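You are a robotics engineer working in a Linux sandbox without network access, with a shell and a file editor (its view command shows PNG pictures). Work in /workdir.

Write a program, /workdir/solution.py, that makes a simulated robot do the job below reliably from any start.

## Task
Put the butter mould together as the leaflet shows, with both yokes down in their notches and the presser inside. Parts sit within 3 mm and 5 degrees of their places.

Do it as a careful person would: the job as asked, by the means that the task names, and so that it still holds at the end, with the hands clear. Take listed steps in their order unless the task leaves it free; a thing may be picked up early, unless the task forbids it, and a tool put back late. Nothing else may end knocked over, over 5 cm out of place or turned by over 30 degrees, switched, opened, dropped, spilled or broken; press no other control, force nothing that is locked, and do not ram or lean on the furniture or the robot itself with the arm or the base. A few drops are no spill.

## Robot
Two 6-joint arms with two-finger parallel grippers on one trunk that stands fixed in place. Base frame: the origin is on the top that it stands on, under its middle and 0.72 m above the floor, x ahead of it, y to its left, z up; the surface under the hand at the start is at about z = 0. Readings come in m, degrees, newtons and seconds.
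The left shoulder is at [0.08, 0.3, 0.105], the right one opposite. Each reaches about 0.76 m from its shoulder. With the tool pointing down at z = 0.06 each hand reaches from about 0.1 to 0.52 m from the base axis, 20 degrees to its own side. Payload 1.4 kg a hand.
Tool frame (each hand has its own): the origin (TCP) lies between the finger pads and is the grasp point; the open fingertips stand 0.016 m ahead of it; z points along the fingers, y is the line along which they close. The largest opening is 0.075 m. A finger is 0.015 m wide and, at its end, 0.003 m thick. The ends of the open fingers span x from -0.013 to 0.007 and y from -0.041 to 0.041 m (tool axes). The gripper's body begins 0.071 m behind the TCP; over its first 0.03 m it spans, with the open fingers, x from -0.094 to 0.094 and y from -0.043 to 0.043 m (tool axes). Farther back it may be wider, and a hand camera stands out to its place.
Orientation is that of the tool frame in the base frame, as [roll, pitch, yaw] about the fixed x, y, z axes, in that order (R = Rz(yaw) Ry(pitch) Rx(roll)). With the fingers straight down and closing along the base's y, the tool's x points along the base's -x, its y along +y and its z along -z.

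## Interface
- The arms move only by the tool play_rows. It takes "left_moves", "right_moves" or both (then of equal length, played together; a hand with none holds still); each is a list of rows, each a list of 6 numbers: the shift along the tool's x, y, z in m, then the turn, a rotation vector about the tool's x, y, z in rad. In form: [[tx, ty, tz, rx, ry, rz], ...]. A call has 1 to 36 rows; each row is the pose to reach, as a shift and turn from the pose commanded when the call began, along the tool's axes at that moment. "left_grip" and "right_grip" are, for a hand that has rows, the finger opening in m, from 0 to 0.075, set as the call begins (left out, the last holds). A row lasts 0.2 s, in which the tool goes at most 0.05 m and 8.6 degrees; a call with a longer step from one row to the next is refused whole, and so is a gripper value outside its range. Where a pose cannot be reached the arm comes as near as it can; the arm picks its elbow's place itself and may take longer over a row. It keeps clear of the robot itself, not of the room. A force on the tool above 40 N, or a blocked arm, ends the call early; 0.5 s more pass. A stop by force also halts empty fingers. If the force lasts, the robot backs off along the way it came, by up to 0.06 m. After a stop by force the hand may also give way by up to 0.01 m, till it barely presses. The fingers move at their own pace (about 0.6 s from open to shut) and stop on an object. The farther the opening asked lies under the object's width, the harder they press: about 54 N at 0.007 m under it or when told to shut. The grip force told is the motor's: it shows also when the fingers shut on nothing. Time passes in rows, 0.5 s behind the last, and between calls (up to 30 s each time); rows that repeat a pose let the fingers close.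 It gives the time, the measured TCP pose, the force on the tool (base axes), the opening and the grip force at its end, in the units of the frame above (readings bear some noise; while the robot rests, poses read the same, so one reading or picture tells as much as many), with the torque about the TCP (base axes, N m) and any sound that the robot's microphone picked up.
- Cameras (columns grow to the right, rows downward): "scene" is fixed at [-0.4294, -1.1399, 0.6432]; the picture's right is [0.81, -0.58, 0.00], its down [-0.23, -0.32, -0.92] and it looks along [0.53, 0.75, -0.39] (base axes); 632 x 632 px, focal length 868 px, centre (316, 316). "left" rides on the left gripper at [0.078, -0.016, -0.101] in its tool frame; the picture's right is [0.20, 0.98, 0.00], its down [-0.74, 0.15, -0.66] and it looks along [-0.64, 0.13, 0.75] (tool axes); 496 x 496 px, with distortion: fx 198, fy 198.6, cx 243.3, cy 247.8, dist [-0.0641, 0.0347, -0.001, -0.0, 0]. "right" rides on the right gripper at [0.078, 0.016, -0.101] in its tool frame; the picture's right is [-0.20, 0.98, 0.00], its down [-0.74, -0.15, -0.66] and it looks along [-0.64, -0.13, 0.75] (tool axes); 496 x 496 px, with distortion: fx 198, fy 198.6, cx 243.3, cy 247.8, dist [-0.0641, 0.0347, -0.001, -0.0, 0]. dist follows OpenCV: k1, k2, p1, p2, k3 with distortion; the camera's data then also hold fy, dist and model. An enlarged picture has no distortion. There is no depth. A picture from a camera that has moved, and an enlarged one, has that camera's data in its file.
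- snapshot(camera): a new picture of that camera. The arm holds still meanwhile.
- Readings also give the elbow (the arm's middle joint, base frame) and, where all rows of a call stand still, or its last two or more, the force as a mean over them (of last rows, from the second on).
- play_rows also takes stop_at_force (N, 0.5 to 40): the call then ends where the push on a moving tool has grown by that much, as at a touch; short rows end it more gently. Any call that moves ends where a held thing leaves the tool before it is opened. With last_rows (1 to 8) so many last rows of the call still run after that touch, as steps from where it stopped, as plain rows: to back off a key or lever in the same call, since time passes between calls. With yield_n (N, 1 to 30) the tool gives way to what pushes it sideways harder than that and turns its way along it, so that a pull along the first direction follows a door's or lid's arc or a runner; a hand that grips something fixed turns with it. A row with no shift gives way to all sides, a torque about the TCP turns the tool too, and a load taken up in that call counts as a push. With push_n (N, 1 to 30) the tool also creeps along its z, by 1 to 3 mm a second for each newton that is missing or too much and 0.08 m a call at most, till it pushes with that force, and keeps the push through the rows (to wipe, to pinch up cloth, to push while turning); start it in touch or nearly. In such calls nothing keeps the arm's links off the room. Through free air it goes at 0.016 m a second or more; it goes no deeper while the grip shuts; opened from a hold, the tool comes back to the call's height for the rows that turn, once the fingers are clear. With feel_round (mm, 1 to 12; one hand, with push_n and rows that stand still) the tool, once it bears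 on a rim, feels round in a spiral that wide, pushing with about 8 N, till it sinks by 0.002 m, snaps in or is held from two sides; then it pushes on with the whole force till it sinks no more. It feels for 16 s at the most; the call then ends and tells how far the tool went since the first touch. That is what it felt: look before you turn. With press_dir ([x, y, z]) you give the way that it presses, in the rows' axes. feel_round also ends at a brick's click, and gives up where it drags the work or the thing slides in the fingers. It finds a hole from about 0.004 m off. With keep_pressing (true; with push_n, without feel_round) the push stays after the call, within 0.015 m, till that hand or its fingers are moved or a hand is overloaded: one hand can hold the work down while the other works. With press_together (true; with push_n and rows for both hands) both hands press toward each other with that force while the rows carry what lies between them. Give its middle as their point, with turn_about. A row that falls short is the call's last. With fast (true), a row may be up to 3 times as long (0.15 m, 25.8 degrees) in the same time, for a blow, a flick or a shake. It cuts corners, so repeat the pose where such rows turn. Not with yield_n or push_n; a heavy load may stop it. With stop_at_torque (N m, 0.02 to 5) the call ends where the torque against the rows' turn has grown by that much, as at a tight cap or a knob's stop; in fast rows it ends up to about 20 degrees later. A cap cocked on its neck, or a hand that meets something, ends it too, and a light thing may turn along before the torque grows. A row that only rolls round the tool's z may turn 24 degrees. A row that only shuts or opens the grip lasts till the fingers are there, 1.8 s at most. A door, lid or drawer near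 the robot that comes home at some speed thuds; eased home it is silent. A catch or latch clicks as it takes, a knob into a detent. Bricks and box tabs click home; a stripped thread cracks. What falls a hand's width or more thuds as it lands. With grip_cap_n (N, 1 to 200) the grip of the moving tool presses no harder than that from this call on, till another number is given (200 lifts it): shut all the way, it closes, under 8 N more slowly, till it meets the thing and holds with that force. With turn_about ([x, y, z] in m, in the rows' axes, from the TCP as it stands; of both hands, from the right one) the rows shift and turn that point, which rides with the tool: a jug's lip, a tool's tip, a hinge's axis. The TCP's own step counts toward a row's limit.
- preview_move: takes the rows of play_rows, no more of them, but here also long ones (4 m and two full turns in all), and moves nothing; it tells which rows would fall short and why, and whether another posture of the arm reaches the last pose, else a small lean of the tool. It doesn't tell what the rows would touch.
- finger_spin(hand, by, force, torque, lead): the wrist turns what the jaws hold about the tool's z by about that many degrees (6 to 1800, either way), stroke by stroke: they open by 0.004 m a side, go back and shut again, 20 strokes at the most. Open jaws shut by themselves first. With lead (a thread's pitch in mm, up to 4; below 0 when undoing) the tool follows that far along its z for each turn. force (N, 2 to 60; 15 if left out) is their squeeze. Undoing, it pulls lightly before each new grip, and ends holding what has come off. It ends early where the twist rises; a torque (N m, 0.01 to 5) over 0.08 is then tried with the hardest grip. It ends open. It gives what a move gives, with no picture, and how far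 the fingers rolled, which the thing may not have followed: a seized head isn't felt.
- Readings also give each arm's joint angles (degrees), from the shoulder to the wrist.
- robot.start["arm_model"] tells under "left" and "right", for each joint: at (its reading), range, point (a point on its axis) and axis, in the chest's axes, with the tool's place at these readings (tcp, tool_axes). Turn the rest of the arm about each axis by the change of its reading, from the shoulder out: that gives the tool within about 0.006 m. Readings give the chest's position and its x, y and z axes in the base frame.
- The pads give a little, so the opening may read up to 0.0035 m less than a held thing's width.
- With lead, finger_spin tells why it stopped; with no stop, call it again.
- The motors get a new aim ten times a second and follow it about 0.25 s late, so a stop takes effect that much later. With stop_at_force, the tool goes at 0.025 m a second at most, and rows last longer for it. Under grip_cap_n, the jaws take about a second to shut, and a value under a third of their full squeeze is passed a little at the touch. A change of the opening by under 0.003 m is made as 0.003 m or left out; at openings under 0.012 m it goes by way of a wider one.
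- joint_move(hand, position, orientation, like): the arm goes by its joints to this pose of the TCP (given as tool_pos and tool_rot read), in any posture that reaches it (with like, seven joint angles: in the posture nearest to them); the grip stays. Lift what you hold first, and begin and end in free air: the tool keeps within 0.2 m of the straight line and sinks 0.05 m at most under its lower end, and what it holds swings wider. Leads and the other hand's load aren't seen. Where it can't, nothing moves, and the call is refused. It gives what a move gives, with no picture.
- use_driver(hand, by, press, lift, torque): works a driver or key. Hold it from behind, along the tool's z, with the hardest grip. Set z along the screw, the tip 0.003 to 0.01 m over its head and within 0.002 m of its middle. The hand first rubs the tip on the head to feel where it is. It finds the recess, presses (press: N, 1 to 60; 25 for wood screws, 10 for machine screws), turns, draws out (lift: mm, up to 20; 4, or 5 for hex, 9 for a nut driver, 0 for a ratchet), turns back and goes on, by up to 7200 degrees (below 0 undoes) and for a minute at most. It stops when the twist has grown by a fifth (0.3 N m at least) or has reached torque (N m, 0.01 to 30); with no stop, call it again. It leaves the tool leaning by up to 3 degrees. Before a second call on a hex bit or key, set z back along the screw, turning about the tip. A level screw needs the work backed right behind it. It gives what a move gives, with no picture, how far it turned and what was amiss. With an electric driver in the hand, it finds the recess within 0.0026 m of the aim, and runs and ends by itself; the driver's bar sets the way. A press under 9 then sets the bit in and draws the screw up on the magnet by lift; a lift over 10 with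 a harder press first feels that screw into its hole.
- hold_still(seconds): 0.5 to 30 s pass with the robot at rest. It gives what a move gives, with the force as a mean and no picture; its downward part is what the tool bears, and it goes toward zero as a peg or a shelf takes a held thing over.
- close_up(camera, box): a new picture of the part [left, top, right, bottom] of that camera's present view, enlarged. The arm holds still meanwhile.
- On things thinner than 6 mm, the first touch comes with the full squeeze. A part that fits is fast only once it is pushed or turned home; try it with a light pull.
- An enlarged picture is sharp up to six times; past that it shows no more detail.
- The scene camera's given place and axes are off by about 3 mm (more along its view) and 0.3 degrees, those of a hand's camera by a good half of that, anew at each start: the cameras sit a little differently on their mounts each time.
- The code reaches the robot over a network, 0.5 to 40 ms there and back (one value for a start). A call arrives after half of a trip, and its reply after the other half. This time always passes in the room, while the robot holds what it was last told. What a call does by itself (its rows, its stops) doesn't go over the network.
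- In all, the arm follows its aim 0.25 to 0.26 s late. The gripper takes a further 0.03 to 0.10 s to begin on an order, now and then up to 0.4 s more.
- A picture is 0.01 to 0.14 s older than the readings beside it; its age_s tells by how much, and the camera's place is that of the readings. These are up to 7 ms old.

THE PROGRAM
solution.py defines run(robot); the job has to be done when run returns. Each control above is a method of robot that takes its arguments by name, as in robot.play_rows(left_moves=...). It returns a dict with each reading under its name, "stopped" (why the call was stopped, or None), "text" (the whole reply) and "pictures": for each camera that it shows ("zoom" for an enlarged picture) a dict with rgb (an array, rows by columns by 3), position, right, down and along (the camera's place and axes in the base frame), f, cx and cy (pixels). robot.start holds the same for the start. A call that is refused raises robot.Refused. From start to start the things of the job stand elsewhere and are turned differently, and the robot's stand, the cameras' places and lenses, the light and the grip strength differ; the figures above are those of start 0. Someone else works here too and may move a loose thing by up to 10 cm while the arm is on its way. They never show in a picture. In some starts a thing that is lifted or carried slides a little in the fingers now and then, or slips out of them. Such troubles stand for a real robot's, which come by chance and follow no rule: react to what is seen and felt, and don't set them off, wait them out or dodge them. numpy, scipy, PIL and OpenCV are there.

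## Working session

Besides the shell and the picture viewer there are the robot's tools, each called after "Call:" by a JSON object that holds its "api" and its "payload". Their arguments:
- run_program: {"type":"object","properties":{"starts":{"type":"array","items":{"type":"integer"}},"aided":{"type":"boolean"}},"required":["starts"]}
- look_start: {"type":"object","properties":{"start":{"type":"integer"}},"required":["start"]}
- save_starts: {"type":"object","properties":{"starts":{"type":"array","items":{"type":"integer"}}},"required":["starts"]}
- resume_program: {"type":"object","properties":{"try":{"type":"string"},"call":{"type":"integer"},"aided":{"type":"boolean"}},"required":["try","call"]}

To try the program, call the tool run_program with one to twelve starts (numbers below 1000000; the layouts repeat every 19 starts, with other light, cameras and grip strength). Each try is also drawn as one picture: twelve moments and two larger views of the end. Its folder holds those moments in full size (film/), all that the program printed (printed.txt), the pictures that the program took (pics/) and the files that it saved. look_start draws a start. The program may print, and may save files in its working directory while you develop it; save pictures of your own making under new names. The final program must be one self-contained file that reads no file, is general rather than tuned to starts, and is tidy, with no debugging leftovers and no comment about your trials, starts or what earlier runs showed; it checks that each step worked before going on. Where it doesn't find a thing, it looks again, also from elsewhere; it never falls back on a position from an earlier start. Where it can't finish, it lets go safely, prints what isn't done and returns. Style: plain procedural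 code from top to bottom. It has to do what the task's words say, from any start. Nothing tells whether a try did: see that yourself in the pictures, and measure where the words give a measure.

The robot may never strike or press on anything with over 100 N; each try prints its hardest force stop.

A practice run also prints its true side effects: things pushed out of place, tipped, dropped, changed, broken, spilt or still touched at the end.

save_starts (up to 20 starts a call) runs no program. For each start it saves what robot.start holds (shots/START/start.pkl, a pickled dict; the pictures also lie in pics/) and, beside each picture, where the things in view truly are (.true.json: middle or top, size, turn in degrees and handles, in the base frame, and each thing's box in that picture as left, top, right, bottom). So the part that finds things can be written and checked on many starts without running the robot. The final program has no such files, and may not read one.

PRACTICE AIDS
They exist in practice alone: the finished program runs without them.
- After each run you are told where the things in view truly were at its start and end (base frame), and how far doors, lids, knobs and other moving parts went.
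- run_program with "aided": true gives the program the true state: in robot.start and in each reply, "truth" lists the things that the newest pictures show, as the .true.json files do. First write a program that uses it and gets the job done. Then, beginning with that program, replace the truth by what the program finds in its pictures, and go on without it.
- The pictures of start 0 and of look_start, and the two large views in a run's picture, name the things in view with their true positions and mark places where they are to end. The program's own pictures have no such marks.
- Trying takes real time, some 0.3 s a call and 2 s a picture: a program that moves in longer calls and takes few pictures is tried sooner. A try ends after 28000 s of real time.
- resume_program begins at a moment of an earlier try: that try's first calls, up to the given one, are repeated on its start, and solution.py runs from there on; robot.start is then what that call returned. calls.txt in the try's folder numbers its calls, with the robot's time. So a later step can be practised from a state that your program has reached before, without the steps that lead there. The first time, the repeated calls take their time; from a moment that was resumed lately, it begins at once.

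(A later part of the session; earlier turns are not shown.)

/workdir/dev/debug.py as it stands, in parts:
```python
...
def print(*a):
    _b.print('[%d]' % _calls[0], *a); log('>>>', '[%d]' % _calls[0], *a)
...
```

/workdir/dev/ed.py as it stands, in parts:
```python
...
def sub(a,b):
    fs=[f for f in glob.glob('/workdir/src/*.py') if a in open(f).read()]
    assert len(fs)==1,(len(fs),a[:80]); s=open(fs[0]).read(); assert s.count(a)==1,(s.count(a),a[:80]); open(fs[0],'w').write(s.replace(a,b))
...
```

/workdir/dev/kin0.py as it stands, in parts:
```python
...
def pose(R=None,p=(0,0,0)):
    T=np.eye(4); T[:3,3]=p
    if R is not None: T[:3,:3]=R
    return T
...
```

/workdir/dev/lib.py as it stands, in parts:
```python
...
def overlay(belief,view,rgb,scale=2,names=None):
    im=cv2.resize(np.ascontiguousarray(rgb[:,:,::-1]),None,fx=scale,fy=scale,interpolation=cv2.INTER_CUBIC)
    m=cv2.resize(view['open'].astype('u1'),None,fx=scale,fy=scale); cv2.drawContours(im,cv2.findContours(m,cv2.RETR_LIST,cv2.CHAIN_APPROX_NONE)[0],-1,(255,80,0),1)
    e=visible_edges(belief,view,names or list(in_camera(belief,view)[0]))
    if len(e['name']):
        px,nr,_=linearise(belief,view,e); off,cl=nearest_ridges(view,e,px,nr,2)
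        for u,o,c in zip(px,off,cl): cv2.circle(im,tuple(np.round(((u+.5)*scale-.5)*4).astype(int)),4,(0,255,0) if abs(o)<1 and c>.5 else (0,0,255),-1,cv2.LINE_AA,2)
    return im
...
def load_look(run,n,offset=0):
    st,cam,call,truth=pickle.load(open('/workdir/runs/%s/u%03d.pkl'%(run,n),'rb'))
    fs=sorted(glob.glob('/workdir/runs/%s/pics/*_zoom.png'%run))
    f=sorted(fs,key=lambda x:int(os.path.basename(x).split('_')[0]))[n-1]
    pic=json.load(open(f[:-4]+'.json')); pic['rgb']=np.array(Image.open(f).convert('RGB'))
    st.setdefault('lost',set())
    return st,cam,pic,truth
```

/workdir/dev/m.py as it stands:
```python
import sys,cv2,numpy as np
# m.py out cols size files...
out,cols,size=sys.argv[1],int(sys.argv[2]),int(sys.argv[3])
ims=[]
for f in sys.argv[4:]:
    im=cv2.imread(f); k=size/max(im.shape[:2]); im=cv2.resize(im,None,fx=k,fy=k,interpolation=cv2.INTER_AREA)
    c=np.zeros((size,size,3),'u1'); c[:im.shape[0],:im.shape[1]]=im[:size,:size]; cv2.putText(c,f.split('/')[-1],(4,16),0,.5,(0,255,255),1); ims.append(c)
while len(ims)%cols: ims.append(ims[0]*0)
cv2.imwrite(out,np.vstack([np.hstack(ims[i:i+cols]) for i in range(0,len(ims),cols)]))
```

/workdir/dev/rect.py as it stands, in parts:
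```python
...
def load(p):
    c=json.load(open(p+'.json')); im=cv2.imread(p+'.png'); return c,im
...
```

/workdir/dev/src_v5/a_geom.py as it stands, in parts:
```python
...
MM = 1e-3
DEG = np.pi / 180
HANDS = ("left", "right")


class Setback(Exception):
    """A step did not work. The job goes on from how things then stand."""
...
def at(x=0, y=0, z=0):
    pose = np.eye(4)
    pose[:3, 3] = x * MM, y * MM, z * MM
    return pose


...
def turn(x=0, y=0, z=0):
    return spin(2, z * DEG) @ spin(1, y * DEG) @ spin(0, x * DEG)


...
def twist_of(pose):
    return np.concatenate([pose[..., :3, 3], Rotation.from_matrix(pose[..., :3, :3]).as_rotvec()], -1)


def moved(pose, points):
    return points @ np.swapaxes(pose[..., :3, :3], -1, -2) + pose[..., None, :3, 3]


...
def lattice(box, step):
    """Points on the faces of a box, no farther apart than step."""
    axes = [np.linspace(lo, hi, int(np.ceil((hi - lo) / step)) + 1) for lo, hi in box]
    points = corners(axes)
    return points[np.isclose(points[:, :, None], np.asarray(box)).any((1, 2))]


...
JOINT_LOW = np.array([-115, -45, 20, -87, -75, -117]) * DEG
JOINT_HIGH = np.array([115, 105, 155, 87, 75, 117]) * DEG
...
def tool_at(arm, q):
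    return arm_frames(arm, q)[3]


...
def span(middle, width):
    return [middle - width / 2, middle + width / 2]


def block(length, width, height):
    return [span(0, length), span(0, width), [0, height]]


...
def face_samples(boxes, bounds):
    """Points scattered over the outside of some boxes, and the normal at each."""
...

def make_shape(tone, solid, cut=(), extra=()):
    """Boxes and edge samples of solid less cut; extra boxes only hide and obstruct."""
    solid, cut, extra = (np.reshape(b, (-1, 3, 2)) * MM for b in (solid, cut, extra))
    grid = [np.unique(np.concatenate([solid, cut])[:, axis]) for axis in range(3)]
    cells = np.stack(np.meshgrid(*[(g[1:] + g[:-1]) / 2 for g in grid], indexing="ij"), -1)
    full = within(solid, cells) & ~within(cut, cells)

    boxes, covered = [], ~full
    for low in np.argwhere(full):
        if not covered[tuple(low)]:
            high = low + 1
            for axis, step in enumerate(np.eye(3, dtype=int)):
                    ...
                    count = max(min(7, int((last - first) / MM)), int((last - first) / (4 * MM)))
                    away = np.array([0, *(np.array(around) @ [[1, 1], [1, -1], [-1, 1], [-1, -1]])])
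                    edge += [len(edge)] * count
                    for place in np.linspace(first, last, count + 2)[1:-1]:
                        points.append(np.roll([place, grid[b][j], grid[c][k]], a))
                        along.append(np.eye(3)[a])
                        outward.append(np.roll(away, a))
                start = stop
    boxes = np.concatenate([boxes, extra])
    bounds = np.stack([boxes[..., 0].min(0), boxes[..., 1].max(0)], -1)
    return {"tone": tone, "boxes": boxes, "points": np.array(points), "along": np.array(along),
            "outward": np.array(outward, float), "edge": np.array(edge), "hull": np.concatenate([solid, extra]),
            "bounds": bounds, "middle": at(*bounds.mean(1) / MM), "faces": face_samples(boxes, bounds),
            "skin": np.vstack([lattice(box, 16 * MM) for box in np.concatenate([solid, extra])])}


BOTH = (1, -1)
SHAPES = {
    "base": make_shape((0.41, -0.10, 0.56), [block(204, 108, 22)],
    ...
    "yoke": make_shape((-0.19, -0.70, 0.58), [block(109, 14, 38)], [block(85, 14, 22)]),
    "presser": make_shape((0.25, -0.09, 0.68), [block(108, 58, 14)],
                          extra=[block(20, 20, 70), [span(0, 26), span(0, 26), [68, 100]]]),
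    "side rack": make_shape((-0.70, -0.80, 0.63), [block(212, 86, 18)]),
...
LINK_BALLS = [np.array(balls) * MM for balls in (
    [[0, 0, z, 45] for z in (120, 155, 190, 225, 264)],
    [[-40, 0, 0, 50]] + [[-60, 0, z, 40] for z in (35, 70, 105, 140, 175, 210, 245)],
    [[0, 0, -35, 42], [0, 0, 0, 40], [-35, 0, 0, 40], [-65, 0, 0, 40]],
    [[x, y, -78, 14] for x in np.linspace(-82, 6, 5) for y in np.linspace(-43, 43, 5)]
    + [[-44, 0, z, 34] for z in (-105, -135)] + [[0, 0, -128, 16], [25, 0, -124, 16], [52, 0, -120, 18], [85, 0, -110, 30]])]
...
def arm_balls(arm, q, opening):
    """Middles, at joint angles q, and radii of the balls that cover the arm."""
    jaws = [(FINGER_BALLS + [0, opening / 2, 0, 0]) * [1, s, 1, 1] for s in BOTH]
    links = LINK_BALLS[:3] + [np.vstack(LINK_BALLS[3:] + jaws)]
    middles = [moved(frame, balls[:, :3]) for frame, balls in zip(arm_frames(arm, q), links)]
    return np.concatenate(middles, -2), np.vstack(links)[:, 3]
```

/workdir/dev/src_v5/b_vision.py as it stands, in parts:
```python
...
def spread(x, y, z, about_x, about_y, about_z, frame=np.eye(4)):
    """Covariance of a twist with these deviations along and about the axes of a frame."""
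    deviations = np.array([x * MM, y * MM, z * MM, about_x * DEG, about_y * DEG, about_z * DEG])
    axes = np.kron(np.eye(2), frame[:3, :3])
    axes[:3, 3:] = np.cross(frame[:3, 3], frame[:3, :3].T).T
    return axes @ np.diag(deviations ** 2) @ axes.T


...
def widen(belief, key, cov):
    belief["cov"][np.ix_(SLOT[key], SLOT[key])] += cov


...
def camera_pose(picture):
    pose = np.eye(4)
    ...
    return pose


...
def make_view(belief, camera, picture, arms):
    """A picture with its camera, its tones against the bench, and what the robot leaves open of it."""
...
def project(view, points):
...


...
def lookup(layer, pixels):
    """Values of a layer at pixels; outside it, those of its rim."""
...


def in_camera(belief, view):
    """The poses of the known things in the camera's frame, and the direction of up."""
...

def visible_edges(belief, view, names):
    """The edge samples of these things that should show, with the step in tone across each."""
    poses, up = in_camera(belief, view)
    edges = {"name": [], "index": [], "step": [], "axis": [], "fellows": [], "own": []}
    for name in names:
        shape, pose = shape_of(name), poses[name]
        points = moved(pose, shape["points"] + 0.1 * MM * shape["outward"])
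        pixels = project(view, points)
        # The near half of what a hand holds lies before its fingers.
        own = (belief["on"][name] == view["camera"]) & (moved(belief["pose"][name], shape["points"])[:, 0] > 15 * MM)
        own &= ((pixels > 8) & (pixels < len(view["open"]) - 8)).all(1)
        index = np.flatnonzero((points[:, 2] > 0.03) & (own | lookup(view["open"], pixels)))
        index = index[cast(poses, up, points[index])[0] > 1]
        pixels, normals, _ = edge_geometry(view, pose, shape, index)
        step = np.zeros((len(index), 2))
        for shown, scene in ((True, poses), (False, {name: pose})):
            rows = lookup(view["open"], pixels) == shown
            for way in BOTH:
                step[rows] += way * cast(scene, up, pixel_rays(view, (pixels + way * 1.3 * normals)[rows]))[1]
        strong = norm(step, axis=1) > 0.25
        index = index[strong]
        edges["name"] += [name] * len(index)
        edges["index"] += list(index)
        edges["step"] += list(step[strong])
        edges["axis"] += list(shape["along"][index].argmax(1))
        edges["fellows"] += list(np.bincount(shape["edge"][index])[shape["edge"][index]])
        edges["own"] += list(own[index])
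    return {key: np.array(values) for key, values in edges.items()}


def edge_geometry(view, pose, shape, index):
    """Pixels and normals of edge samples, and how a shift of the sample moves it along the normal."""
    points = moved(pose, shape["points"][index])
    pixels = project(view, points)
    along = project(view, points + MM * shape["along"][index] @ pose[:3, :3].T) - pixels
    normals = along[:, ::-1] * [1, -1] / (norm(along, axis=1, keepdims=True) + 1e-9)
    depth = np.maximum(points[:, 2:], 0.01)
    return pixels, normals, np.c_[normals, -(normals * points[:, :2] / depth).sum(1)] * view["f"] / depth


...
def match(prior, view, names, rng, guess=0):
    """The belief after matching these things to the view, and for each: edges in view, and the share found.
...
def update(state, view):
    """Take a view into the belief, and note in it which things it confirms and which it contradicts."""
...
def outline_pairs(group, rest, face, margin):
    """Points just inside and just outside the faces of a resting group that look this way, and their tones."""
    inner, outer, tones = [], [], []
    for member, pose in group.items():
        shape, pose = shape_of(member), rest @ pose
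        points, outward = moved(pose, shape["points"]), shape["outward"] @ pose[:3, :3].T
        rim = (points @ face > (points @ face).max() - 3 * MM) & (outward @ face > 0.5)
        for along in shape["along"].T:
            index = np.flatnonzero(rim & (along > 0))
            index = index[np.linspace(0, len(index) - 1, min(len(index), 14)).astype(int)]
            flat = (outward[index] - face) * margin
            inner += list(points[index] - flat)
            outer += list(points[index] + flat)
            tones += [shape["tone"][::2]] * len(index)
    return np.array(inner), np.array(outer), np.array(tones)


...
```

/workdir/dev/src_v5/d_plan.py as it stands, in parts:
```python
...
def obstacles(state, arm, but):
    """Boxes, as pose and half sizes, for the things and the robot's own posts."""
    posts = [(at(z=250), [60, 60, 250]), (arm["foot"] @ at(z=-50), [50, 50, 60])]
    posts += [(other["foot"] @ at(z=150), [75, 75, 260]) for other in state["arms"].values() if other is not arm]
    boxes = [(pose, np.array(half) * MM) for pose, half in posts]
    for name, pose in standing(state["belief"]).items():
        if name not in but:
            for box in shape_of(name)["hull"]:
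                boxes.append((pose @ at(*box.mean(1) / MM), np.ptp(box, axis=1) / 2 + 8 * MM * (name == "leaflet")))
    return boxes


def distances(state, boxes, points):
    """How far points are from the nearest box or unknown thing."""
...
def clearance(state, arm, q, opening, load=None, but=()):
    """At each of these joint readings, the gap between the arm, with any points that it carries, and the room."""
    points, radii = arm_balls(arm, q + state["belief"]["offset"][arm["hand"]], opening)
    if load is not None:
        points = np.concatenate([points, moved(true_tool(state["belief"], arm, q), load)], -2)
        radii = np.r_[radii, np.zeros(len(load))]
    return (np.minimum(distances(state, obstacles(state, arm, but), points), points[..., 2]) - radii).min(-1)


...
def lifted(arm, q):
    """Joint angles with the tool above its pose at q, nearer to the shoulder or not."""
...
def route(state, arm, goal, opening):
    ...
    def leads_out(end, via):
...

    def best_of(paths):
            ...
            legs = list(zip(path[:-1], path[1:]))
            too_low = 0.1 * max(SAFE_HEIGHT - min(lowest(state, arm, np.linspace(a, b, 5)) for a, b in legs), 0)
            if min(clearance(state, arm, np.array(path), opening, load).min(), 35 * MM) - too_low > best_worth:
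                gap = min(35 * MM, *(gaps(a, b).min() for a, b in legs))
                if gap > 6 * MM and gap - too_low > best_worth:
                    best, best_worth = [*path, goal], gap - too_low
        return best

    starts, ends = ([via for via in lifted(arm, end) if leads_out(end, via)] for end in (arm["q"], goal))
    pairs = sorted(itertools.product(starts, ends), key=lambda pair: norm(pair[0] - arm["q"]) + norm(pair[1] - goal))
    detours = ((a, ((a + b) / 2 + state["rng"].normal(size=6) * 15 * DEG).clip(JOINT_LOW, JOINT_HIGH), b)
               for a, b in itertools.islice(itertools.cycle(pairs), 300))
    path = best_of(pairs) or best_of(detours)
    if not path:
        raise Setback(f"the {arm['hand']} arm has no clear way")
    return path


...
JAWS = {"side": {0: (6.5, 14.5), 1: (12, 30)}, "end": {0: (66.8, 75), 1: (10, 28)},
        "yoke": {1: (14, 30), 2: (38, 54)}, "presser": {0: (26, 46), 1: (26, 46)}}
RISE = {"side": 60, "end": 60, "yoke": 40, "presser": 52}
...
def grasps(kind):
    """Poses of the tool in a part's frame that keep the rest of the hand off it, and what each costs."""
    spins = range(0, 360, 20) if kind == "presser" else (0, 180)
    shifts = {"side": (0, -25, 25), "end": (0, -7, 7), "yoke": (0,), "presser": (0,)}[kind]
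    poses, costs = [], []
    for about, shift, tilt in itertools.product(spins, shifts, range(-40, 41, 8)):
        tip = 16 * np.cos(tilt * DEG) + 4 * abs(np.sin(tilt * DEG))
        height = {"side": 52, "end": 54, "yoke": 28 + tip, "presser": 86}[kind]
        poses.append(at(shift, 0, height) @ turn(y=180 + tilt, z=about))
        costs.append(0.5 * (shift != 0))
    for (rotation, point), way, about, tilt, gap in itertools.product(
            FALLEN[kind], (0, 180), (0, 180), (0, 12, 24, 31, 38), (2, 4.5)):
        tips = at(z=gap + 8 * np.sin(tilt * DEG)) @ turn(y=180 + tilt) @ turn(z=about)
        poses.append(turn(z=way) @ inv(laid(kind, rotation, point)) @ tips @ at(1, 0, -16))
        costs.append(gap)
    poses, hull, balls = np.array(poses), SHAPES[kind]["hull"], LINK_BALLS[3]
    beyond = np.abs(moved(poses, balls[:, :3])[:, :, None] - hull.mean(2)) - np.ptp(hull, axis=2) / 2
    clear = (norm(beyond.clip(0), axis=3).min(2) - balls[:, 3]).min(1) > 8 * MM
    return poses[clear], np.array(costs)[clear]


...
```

```bash
cd /workdir; cat > dev/t_post.py <<'E'
import sys; sys.path.insert(0,'/workdir/dev')
from lib import *
ims=[]
for k in (0,2,4,5,7,9):
    s=pickle.load(open('/workdir/shots/%d/start.pkl'%k,'rb')); p=s['pictures']['scene']
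    W=inv(camera_pose(p)); im=np.ascontiguousarray(p['rgb'][:,:,::-1]); 
    def pr(X):
        c=moved(W,np.array(X,float)*MM); return (c[:,:2]/c[:,2:]*p['f']+[p['cx'],p['cy']]).astype(int)
    for x in (0,-100,-200,-300):
        u=pr([[x,0,0],[x,0,900]]); cv2.line(im,tuple(u[0]),tuple(u[1]),(0,255,0),1)
    for z in range(0,901,100):
        u=pr([[0,0,z],[-300,0,z]]); cv2.line(im,tuple(u[0]),tuple(u[1]),(0,255,255),1)
    cv2.imwrite('/workdir/dev/f%d.png'%len(ims),im); ims.append(k); print(k,p['position'], s['chest position'])
E
python3 dev/t_post.py; python3 dev/m.py dev/a.png 3 520 dev/f[0-5].png
```

```text
0 [-0.43 -1.14  0.64] [-0.0, -0.0001, 0.1049]
2 [-0.07  0.41  0.81] [-0.0, 0.0, 0.1051]
4 [-0.42 -1.23  1.15] [-0.0001, 0.0, 0.1051]
5 [-0.07  0.47  0.84] [0.0002, -0.0, 0.1052]
7 [-0.52  0.94  1.22] [0.0002, 0.0, 0.105]
9 [ 0.07 -0.48  0.86] [0.0001, 0.0001, 0.1049]
```

View /workdir/dev/a.png

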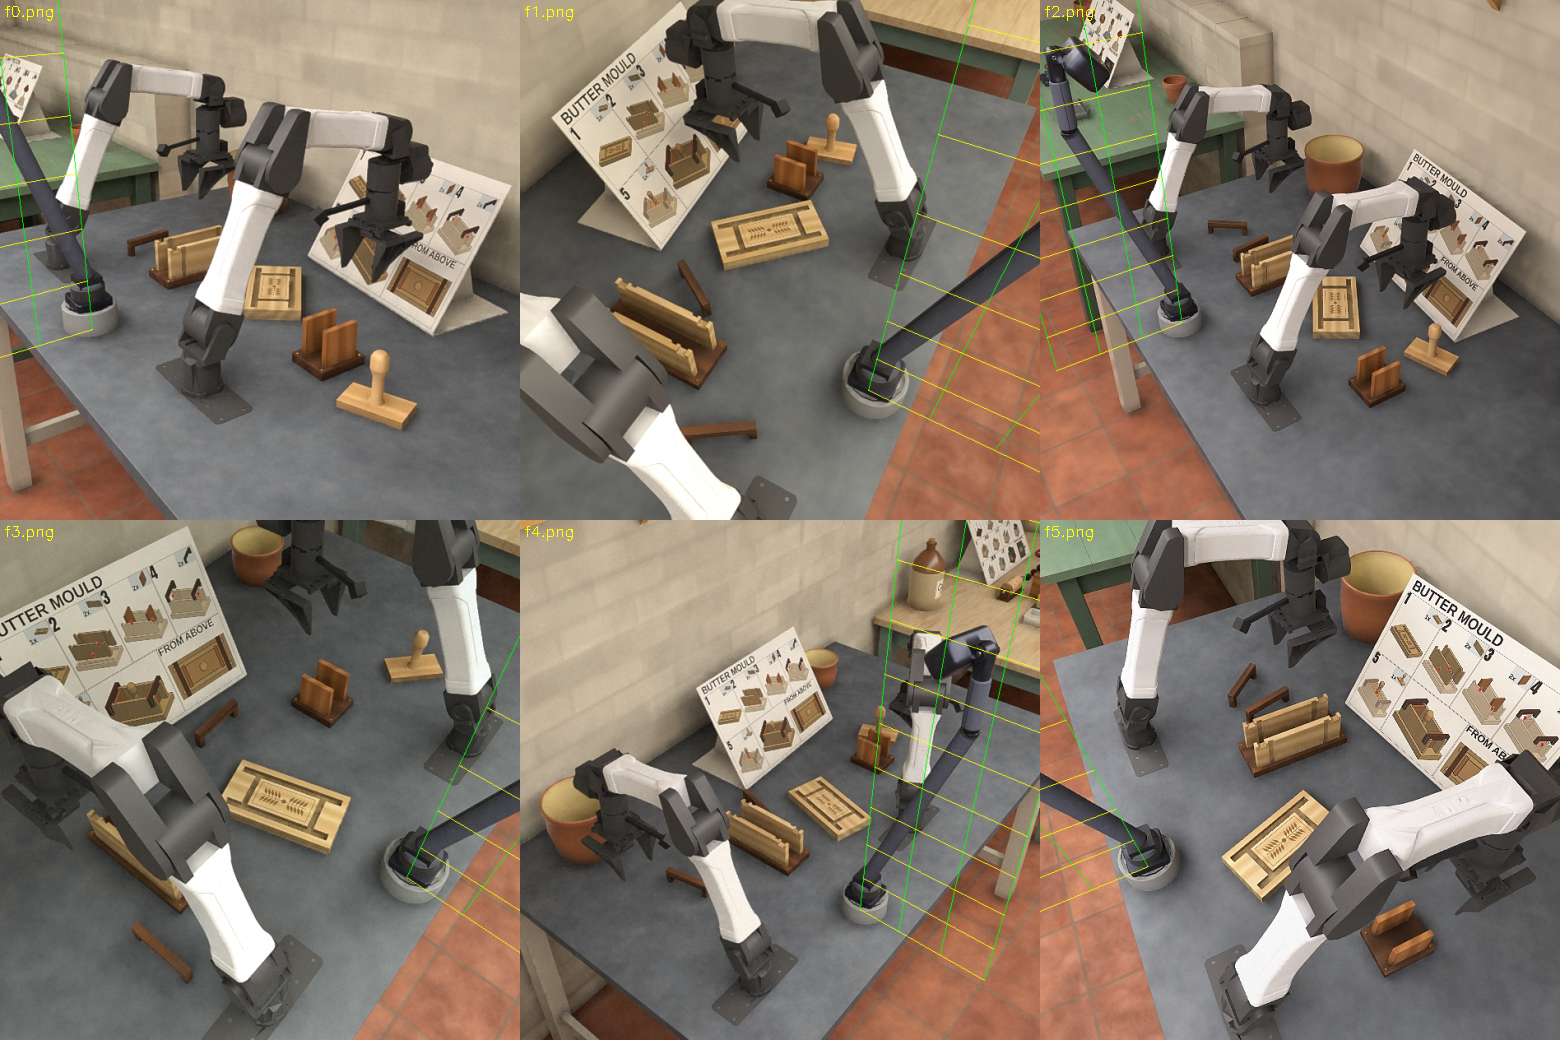

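```bash
cd /workdir; ls runs/026_start34 | head -100 | tr '\n' ' '; sed -n 168,182p runs/026_start34/calls.txt | cut -c1-200; python3 - <<'E'
import sys; sys.path.insert(0,'/workdir/dev')
from lib import *
for n in (62,63,64):
    st,cam,pic,truth=load_look('026_start34',n)
    arm=st['arms']['left']; print(np.degrees(arm['q']), tool_at(arm,arm['q'])[:3,3]*1e3, arm['foot'][:3,3]*1e3)
    pts,r=arm_balls(arm,arm['q'],arm['width'])
    hand=slice(17,None)
    d=norm(pts[hand,None]-pts[None,:5],axis=2)-r[hand,None]-r[None,:5]
    print('hand-upperarm',d.min()*1e3, 'foot axis', (norm(pts[hand,:2]-arm['foot'][:2,3],axis=1)-r[hand]).min()*1e3, 'origin',(norm(pts[hand,:2],axis=1)-r[hand]).min()*1e3, pts[hand][(norm(pts[hand,:2],axis=1)-r[hand]).argmin()]*1e3)
    i=(norm(pts[hand,:2]-arm['foot'][:2,3],axis=1)-r[hand]).argmin(); print(pts[hand][i]*1e3, r[hand][i])
E
python3 dev/m.py dev/a.png 3 520 runs/026_start38/v087.jpg runs/026_start38/v088.jpg runs/026_start38/v089.jpg runs/026_start38/v086.jpg runs/026_start38/v090.jpg runs/026_start38/v096.jpg
```

```text
calls.txt film film.png fit031.pkl fit058.pkl fit085.pkl fit114.pkl fit151.pkl fit210.pkl fit238.pkl log.txt pics printed.txt solution.py st002.pkl st029.pkl st047.pkl st056.pkl st074.pkl st083.pkl st103.pkl st112.pkl st136.pkl st139.pkl st149.pkl st168.pkl st186.pkl st197.pkl st208.pkl st225.pkl st236.pkl st258.pkl u001.pkl u002.pkl u003.pkl u004.pkl u005.pkl u006.pkl u007.pkl u008.pkl u009.pkl u010.pkl u011.pkl u012.pkl u013.pkl u014.pkl u015.pkl u016.pkl u017.pkl u018.pkl u019.pkl u020.pkl u021.pkl u022.pkl u023.pkl u024.pkl u025.pkl u026.pkl u027.pkl u028.pkl u029.pkl u030.pkl u031.pkl u032.pkl u033.pkl u034.pkl u035.pkl u036.pkl u037.pkl u038.pkl u039.pkl u040.pkl u041.pkl u042.pkl u043.pkl u044.pkl u045.pkl u046.pkl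 u047.pkl u048.pkl u049.pkl u050.pkl u051.pkl u052.pkl u053.pkl u054.pkl u055.pkl u056.pkl u057.pkl u058.pkl u059.pkl u060.pkl u061.pkl u062.pkl u063.pkl u064.pkl u065.pkl u066.pkl u067.pkl u068.pkl 168 301.7 s close_up
169 305.7 s play_rows
170 305.7 s close_up
171 307.6 s play_rows
172 309.6 s play_rows
173 310.3 s joint_move
174 310.3 s close_up
175 311.4 s play_rows
176 312.1 s joint_move
177 313.0 s play_rows
178 313.8 s joint_move
179 314.7 s play_rows
180 315.4 s joint_move
181 316.3 s play_rows
182 317.0 s joint_move
[-44.11 -39.41 138.44  63.88  12.43  41.  ] [157.6 194.8  88.3] [ 60.  299.9 104.9]
hand-upperarm 60.87003972042172 foot axis 58.79503138459806 origin 169.01931374826816 [113.79 143.34 188.75]
[147.81 313.09 160.66] 0.03
[-45.27 -37.25 145.06  55.65  12.53  40.12] [158.6 188.5  55.5] [ 60.  299.9 104.9]
hand-upperarm 74.6672014545876 foot axis 60.80644513518357 origin 165.27064629518583 [115.78 136.86 156.29]
[150.57 306.52 128.52] 0.03
[-45.08 -36.47 136.12  64.2   12.69  40.4 ] [159.7 187.7  93.3] [ 60.  299.9 104.9]
hand-upperarm 61.59761534506562 foot axis 62.42053709658414 origin 165.45506868389882 [117.3  135.81 194.13]
[152.25 305.49 166.75] 0.03
```

View /workdir/dev/a.png

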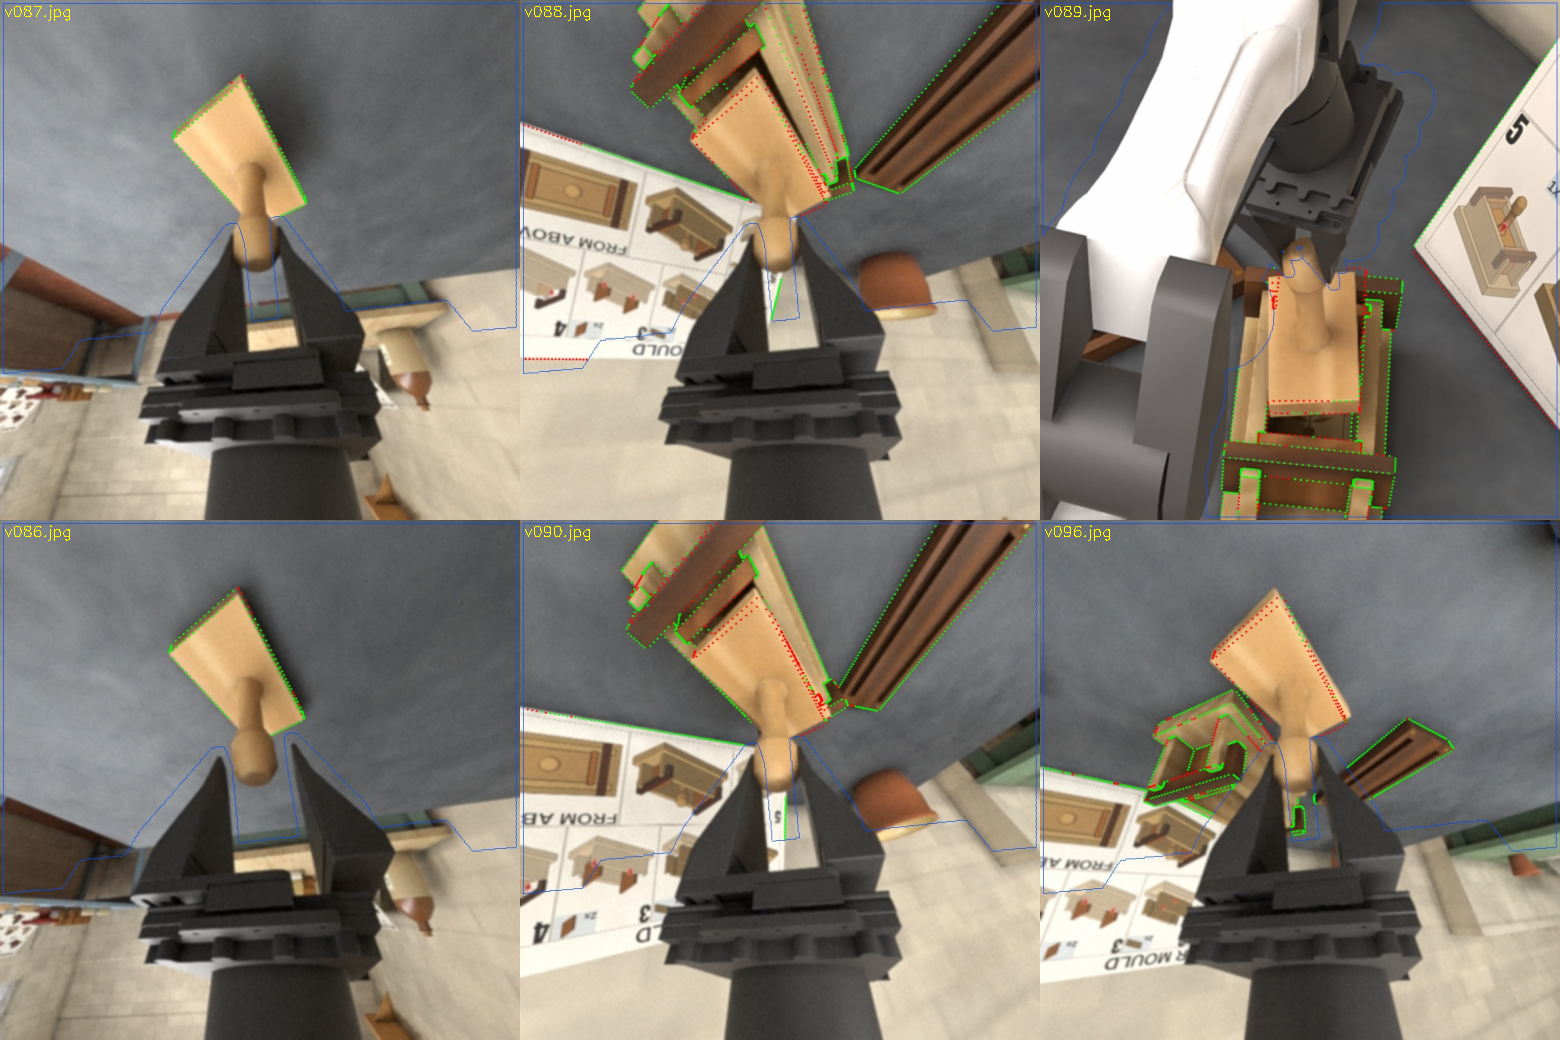

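```bash
cd /workdir; cat > dev/t_prof.py <<'E'
import sys; sys.path.insert(0,'/workdir/dev')
from lib import *
import re
outs=[]
for run in ('026_start33','026_start35','026_start36','026_start37','026_start39','026_start41','026_start43','026_start44'):
    best=None
    for n in range(1,40):
        st,cam,pic,truth=load_look(run,n)
        if 'presser' not in st['belief']['pose'] or cam not in st['trusted']: continue
        view=make_view(st['belief'],cam,pic,st['arms']); P=in_camera(st['belief'],view)[0]['presser']
        c=moved(P,np.array([[0,0,.05],[0,0,.1],[0,0,0]])); u=project(view,c)
        if c[0,2]<.05 or not lookup(view['open'],u).all() or (u<20).any() or (u>len(view['open'])-20).any(): continue
        L=norm(u[1]-u[2])
        if best is None or L>best[0]: best=L,n
    if not best: continue
    st,cam,pic,truth=load_look(run,best[1]); view=make_view(st['belief'],cam,pic,st['arms']); st['lost']=set(); update(st,view)
    P=in_camera(st['belief'],view)[0]['presser']; eye=inv(P)[:3,3]; a=np.array([-eye[1],eye[0],0]); a/=norm(a)
    print(run,best,cam,'elev',np.degrees(np.arcsin((eye[2]-.06)/norm(eye-[0,0,.06]))))
    r,z=np.meshgrid(np.arange(-25,25,.2),np.arange(115,0,-.2))
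    X=(r[...,None]*a+z[...,None]*[0,0,1])*MM
    im=cv2.remap(pic['rgb'][:,:,::-1].copy(),np.float32(project(view,moved(P,X.reshape(-1,3))).reshape(*r.shape,2)),None,cv2.INTER_CUBIC)
    for zz in range(10,111,10): im[int((115-zz)*5),::3]=255
    for rr in range(-15,16,5): im[::4,int((rr+25)*5)]=(255,255,0)
    outs.append(im)
cv2.imwrite('/workdir/dev/a.png',np.hstack(outs[:7]))
E
python3 dev/t_prof.py
```

```text
026_start33 (np.float64(95.88172173444879), 30) right elev 29.450132916146284
026_start35 (np.float64(45.77826158995911), 7) right elev 69.39494132698047
026_start36 (np.float64(47.087304423505934), 7) right elev 38.085101043460995
026_start37 (np.float64(80.18971255900053), 26) right elev 30.16142065665033
026_start39 (np.float64(102.7312257713993), 21) left elev 25.05438036603188
026_start41 (np.float64(63.429438212008655), 8) right elev 15.439744067024932
026_start43 (np.float64(67.29223281122718), 6) right elev 51.73445841693082
026_start44 (np.float64(41.57113899921963), 15) right elev 41.92184677822068
```

View /workdir/dev/a.png

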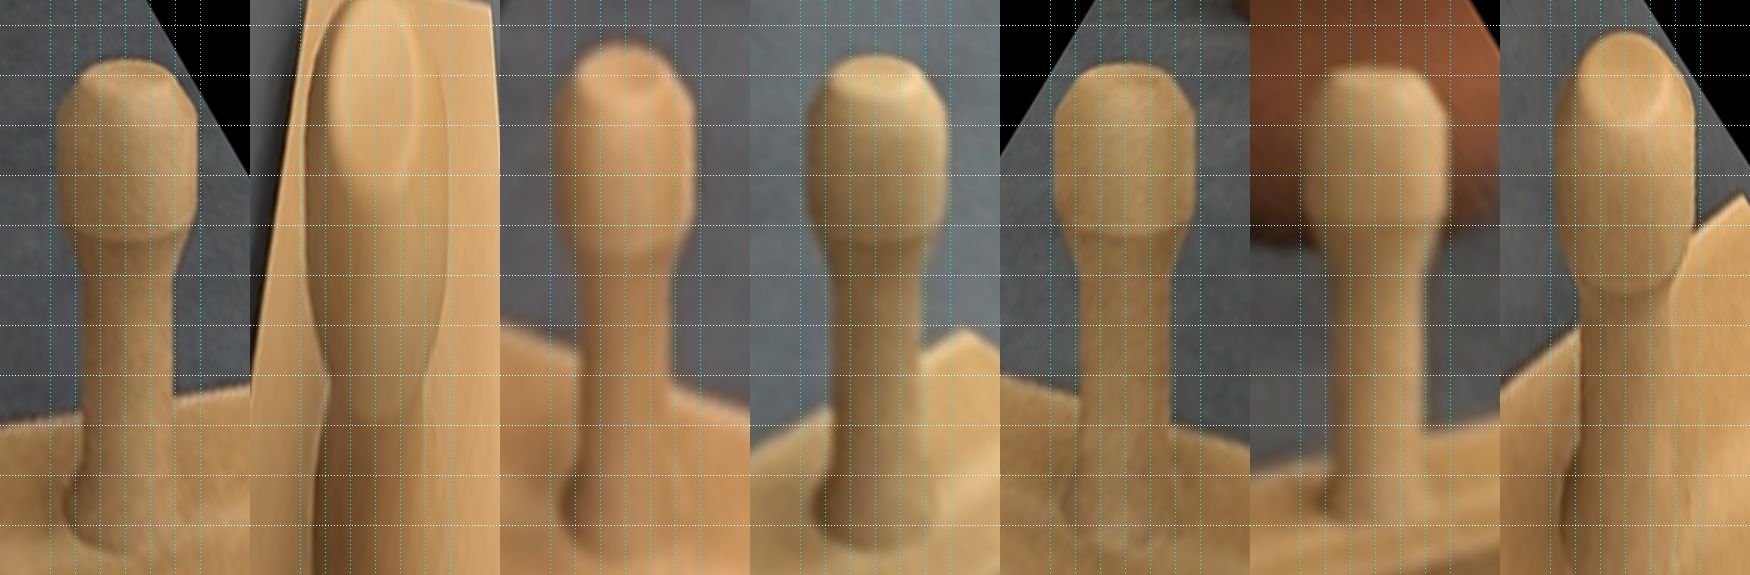

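```bash
cd /workdir; cat dev/ed.py; python3 - <<'E'
import sys; sys.path.insert(0,'/workdir/dev')
from ed import *
sub('''def make_shape(tone, solid, cut=(), extra=()):
    """Boxes and edge samples of solid less cut; extra boxes only hide and obstruct."""
    solid, cut, extra = (np.reshape(b, (-1, 3, 2)) * MM for b in (solid, cut, extra))
''','''def make_shape(tone, solid, cut=(), rounds=()):
    """Boxes and edge samples of solid less cut, and of round lengths on the z axis, each as radius, bottom and top."""
    solid, cut = (np.reshape(b, (-1, 3, 2)) * MM for b in (solid, cut))
''')
sub('''    boxes = np.concatenate([boxes, extra])
    bounds = np.stack([boxes[..., 0].min(0), boxes[..., 1].max(0)], -1)
    return {"tone": tone, "boxes": boxes, "points": np.array(points), "along": np.array(along),
            "outward": np.array(outward, float), "edge": np.array(edge), "hull": np.concatenate([solid, extra]),
            "bounds": bounds, "middle": at(*bounds.mean(1) / MM), "faces": face_samples(boxes, bounds),
            "skin": np.vstack([lattice(box, 16 * MM) for box in np.concatenate([solid, extra])])}
''','''
    # The outline of something round is sampled on its axis, with the radius to either side.
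    radii, hull = [0] * len(points), list(solid)
    for radius, *ends in np.multiply(rounds, MM):
        hull.append([span(0, 2 * radius), span(0, 2 * radius), ends])
        boxes += [[span(0, 2 * radius * np.cos(a)), span(0, 2 * radius * np.sin(a)), ends] for a in np.arange(11, 90, 22.5) * DEG]
        for way in BOTH:
            edge += [len(edge)] * 7
            points += [[0, 0, z] for z in np.linspace(*ends, 13)[3:-3]]
            along += [[0, 0, 1]] * 7
            outward += [[0, 0, 0]] * 7
            radii += [way * 1.01 * radius] * 7
    boxes = np.array(boxes)
    bounds = np.stack([boxes[..., 0].min(0), boxes[..., 1].max(0)], -1)
    return {"tone": tone, "boxes": boxes, "points": np.array(points), "along": np.array(along), "radii": np.c_[radii],
            "outward": np.array(outward, float), "edge": np.array(edge), "hull": np.array(hull),
            "bounds": bounds, "middle": at(*bounds.mean(1) / MM), "faces": face_samples(boxes, bounds),
            "skin": np.vstack([lattice(box, 16 * MM) for box in hull])}
''')
sub('''BOTH = (1, -1)
SHAPES = {''','''SHAPES = {''')
sub('''HANDS = ("left", "right")
''','''HANDS = ("left", "right")
BOTH = (1, -1)
''')
sub('''[block(108, 58, 14)],
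                          extra=[block(20, 20, 70), [span(0, 26), span(0, 26), [68, 100]]]),''','''[block(108, 58, 14)], rounds=[(9, 14, 70), (14, 70, 98)]),''')
sub('''        points = moved(pose, shape["points"] + 0.1 * MM * shape["outward"])
''','''        points = edge_points(pose, shape) + 0.1 * MM * shape["outward"] @ pose[:3, :3].T
''')
sub('''def visible_edges(belief, view, names):''','''def edge_points(pose, shape):
    """The edge samples of a shape in the frame of the camera that sees it at this pose."""
    points = moved(pose, shape["points"])
    aside = np.cross(points, pose[:3, 2])
    return points + shape["radii"] * aside / norm(aside, axis=1, keepdims=True)


def visible_edges(belief, view, names):''')
sub('''    points = moved(pose, shape["points"][index])
    pixels = project(view, points)
    along''','''    points = edge_points(pose, shape)[index]
    pixels = project(view, points)
    along''')
sub('''        rim = (points @ face > (points @ face).max() - 3 * MM) & (outward @ face > 0.5)
''','''        rim = outward @ face > 0.5
        rim &= points @ face > (points[rim] @ face).max() - 3 * MM
''')
sub('''"presser": {0: (26, 46), 1: (26, 46)}}''','''"presser": {0: (28, 44), 1: (28, 44)}}''')
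sub('''"yoke": 28 + tip, "presser": 86}[kind]''','''"yoke": 28 + tip, "presser": 79}[kind]''')
sub('''    posts = [(at(z=250), [60, 60, 250]), (arm["foot"] @ at(z=-50), [50, 50, 60])]
''','''    posts = [(at(z=55), [55, 55, 60]), (at(z=110) @ turn(y=-20) @ at(z=260), [35, 35, 280])]
''')
sub('''    return (np.minimum(distances(state, obstacles(state, arm, but), points), points[..., 2]) - radii).min(-1)
''','''    off_foot = norm(points[..., :2] - arm["foot"][:2, 3], axis=-1) - 0.07
    off_foot[..., :len(LINK_BALLS[0]) + len(LINK_BALLS[1])] = np.inf
    return (np.min([distances(state, obstacles(state, arm, but), points), points[..., 2], off_foot], 0) - radii).min(-1)
''')
sub('''    starts, ends = ([via for via in lifted(arm, end) if leads_out(end, via)] for end in (arm["q"], goal))
    pairs = sorted(itertools.product(starts, ends), key=lambda pair: norm(pair[0] - arm["q"]) + norm(pair[1] - goal))
    detours = ((a, ((a + b) / 2 + state["rng"].normal(size=6) * 15 * DEG).clip(JOINT_LOW, JOINT_HIGH), b)
               for a, b in itertools.islice(itertools.cycle(pairs), 300))
    path = best_of(pairs) or best_of(detours)
    if not path:
        raise Setback(f"the {arm['hand']} arm has no clear way")
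    return path
''','''    def around(q):
        return (q + state["rng"].normal(size=6) * 15 * DEG).clip(JOINT_LOW, JOINT_HIGH)

    def ways_out(end):
        vias = [via for via in lifted(arm, end) if leads_out(end, via)]
        if clearance(state, arm, np.array(vias), opening, load).max() < 15 * MM:
            vias += [via for via in map(around, [vias[-1], end] * 60) if leads_out(end, via)][:12]
        return vias

    pairs = sorted(itertools.product(ways_out(arm["q"]), ways_out(goal)),
                   key=lambda pair: norm(pair[0] - arm["q"]) + norm(pair[1] - goal))
    path = best_of(pairs) or best_of((a, around((a + b) / 2), b) for a, b in itertools.islice(itertools.cycle(pairs), 300))
    if not path:
        raise Setback(f"the {arm['hand']} arm has no clear way")
    return path
''')
E
cat > dev/t_replay.py <<'E'
import sys; sys.path.insert(0,'/workdir/dev')
from lib import *
run=sys.argv[1]; fs=[]
for n in map(int,sys.argv[2:]):
    st,cam,pic,truth=load_look(run,n); view=make_view(st['belief'],cam,pic,st['arms']); before=dict(st['belief']['pose']); update(st,view)
    print(n,cam,{k:'%d/%.2f'%v for k,v in view['seen'].items() if v[0]>15})
    for k,p in before.items():
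        d=twist_of(inv(p)@st['belief']['pose'][k])*[1e3,1e3,1e3,57,57,57]
        if abs(d).max()>2: print('   ',k,d)
    f='/workdir/dev/f%d.png'%len(fs); cv2.imwrite(f,overlay(st['belief'],view,pic['rgb'],1.5)); fs.append(f)
os.system('python3 /workdir/dev/m.py /workdir/dev/a.png 3 520 '+' '.join(fs))
E
python3 dev/t_replay.py 026_start38 87 88 89 90 92 96
```

```text
import glob
def sub(a,b):
    fs=[f for f in glob.glob('/workdir/src/*.py') if a in open(f).read()]
    assert len(fs)==1,(len(fs),a[:80]); s=open(fs[0]).read(); assert s.count(a)==1,(s.count(a),a[:80]); open(fs[0],'w').write(s.replace(a,b))
def redef(name,new):
    import re
    fs=[f for f in glob.glob('/workdir/src/*.py') if ('\ndef %s('%name) in open(f).read()]; assert len(fs)==1,name
    s=open(fs[0]).read(); i=s.index('\ndef %s('%name)+1; m=re.search(r'\n\n\n(?=\S)',s[i:]); j=i+m.start()+1 if m else len(s)
    if not new.strip(): j+=2
    open(fs[0],'w').write(s[:i]+(new.strip('\n')+'\n' if new.strip() else '')+s[j:])
87 right {'presser': '140/0.94'}
88 right {'base': '140/0.60', 'side rack': '109/1.00', 'side 1': '89/0.83', 'side 2': '101/0.67', 'end 1': '46/0.76', 'presser': '132/0.28', 'yoke 1': '60/0.80', 'yoke 2': '65/0.38'}
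89 scene {'base': '90/0.86', 'side 1': '99/0.95', 'side 2': '99/0.78', 'end 1': '31/0.13', 'presser': '117/0.28', 'yoke 1': '38/0.89', 'yoke 2': '123/0.89'}
90 right {'base': '95/0.73', 'side rack': '113/0.96', 'side 1': '104/0.83', 'side 2': '89/0.52', 'end 1': '47/0.72', 'presser': '127/0.23', 'yoke 1': '38/0.76', 'yoke 2': '76/0.49'}
92 right {'base': '158/0.61', 'side rack': '116/0.98', 'side 1': '94/0.78', 'side 2': '97/0.42', 'end 1': '50/0.58', 'presser': '137/0.23', 'yoke 1': '62/0.82', 'yoke 2': '39/0.90'}
96 right {'base': '150/0.77', 'side rack': '106/0.98', 'side 1': '90/0.87', 'side 2': '69/0.71', 'end 1': '23/0.91', 'presser': '143/0.43', 'yoke 1': '44/1.00', 'yoke 2': '102/0.84'}
```

```bash
cd /workdir; cat > dev/t_x.py <<'E'
import sys; sys.path.insert(0,'/workdir/dev')
from lib import *
run='026_start38'
for n in (88,89,90,92,94,96):
    st,cam,pic,truth=load_look(run,n); view=make_view(st['belief'],cam,pic,st['arms']); b=st['belief']; names=[k for k in b['pose'] if k!='leaflet']
    for tag,cov in (('old',(5,0,5,0,7,0)),('x',(5,0.5,5,2,7,0)),('xz',(5,0.5,5,2,7,4))):
      for slid in (0,9):
        c=copy.deepcopy(b); p=c['pose']['presser']=c['pose']['presser']@at(z=-slid); widen(c,'presser',spread(*cov,inv(p)))
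        r,seen=match(c,view,names,st['rng'])
        H0,H1=b['pose']['presser'],r['pose']['presser']
        print(n,cam,tag,slid,'%d/%.2f'%seen['presser'],twist_of(H1@inv(H0))*[1e3,1e3,1e3,57,57,57])
E
python3 dev/t_x.py
```

```text
88 right old 0 141/0.30 [ 1.65  0.12 -2.64  0.07  6.16 -0.  ]
88 right old 9 134/0.34 [ 2.06  0.44  6.68  0.24 -0.99  0.03]
88 right x 0 134/0.56 [ 0.39  0.38 -3.86 -2.17  4.46 -0.13]
88 right x 9 133/0.50 [ 5.34  0.17  3.52 -2.99 -0.53 -0.11]
88 right xz 0 133/0.62 [-0.27  0.5  -0.88 -1.9   3.06 -3.29]
88 right xz 9 133/0.60 [ 1.06  0.58  0.76 -1.84  1.61 -3.8 ]
89 scene old 0 116/0.30 [ 2.49  0.62 -0.34  0.46  0.08 -0.14]
89 scene old 9 119/0.33 [ 8.67  0.39  8.82  0.28 -1.37  0.06]
89 scene x 0 114/0.38 [ 3.83  0.88 -5.47  2.35  0.42 -0.37]
89 scene x 9 116/0.35 [ 7.77  0.27  4.95  1.4   0.54 -0.17]
89 scene xz 0 108/0.77 [ 1.68  0.63 -2.8  -1.38  2.32 -4.49]
89 scene xz 9 111/0.74 [ 1.02  1.1   0.02 -1.46  2.19 -4.52]
90 right old 0 129/0.37 [ 0.54  0.12 -2.31  0.1   2.62 -0.06]
90 right old 9 112/0.26 [ 3.22 -0.03  6.81  0.   -1.9  -0.01]
90 right x 0 138/0.36 [ 2.32  0.23 -8.39 -1.52  4.25 -0.13]
90 right x 9 122/0.25 [ 0.3   0.13  5.48  0.98 -0.12 -0.02]
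90 right xz 0 112/0.39 [ 2.56  0.47 -2.39 -1.94  2.13 -2.5 ]
90 right xz 9 116/0.51 [ 3.96  0.37  9.45 -1.71  2.96 -3.51]
92 right old 0 143/0.31 [ 3.15  0.08 -5.37  0.03  6.88 -0.05]
92 right old 9 138/0.30 [ 5.56  0.01  8.89  0.    5.62 -0.01]
92 right x 0 140/0.46 [ 1.1   0.42 -2.77 -1.61  3.51 -0.1 ]
92 right x 9 135/0.52 [ 5.84  0.24  3.21 -2.44 -0.71 -0.09]
92 right xz 0 133/0.66 [ 0.16  0.57 -0.79 -2.02  2.86 -4.1 ]
92 right xz 9 132/0.60 [ 1.59  0.59  0.46 -1.9   1.58 -4.07]
94 right old 0 137/0.42 [-0.    0.68  2.21  0.29  1.54  0.06]
94 right old 9 135/0.29 [ 1.6   0.47  6.32  0.22 -0.78  0.05]
94 right x 0 134/0.51 [-0.44  0.32 -4.57 -2.    4.92 -0.18]
94 right x 9 134/0.34 [ 5.37  0.6   4.7  -2.82 -0.55 -0.07]
94 right xz 0 132/0.70 [ 0.03  0.54 -0.83 -1.82  2.81 -3.52]
94 right xz 9 133/0.68 [ 1.23  0.64  0.52 -1.71  1.62 -3.98]
96 right old 0 142/0.44 [1.06 0.52 3.26 0.22 0.83 0.01]
96 right old 9 141/0.40 [ 3.15  0.32  5.61  0.17 -1.2  -0.02]
96 right x 0 143/0.38 [ 0.63  0.12 -2.75 -1.67  3.59 -0.15]
96 right x 9 141/0.40 [ 3.27  0.39  5.73  0.04 -1.22 -0.02]
96 right xz 0 140/0.85 [ 0.19  0.38 -0.72 -1.99  2.71 -4.07]
96 right xz 9 140/0.85 [ 1.42  0.44  0.31 -1.92  1.55 -4.48]
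```

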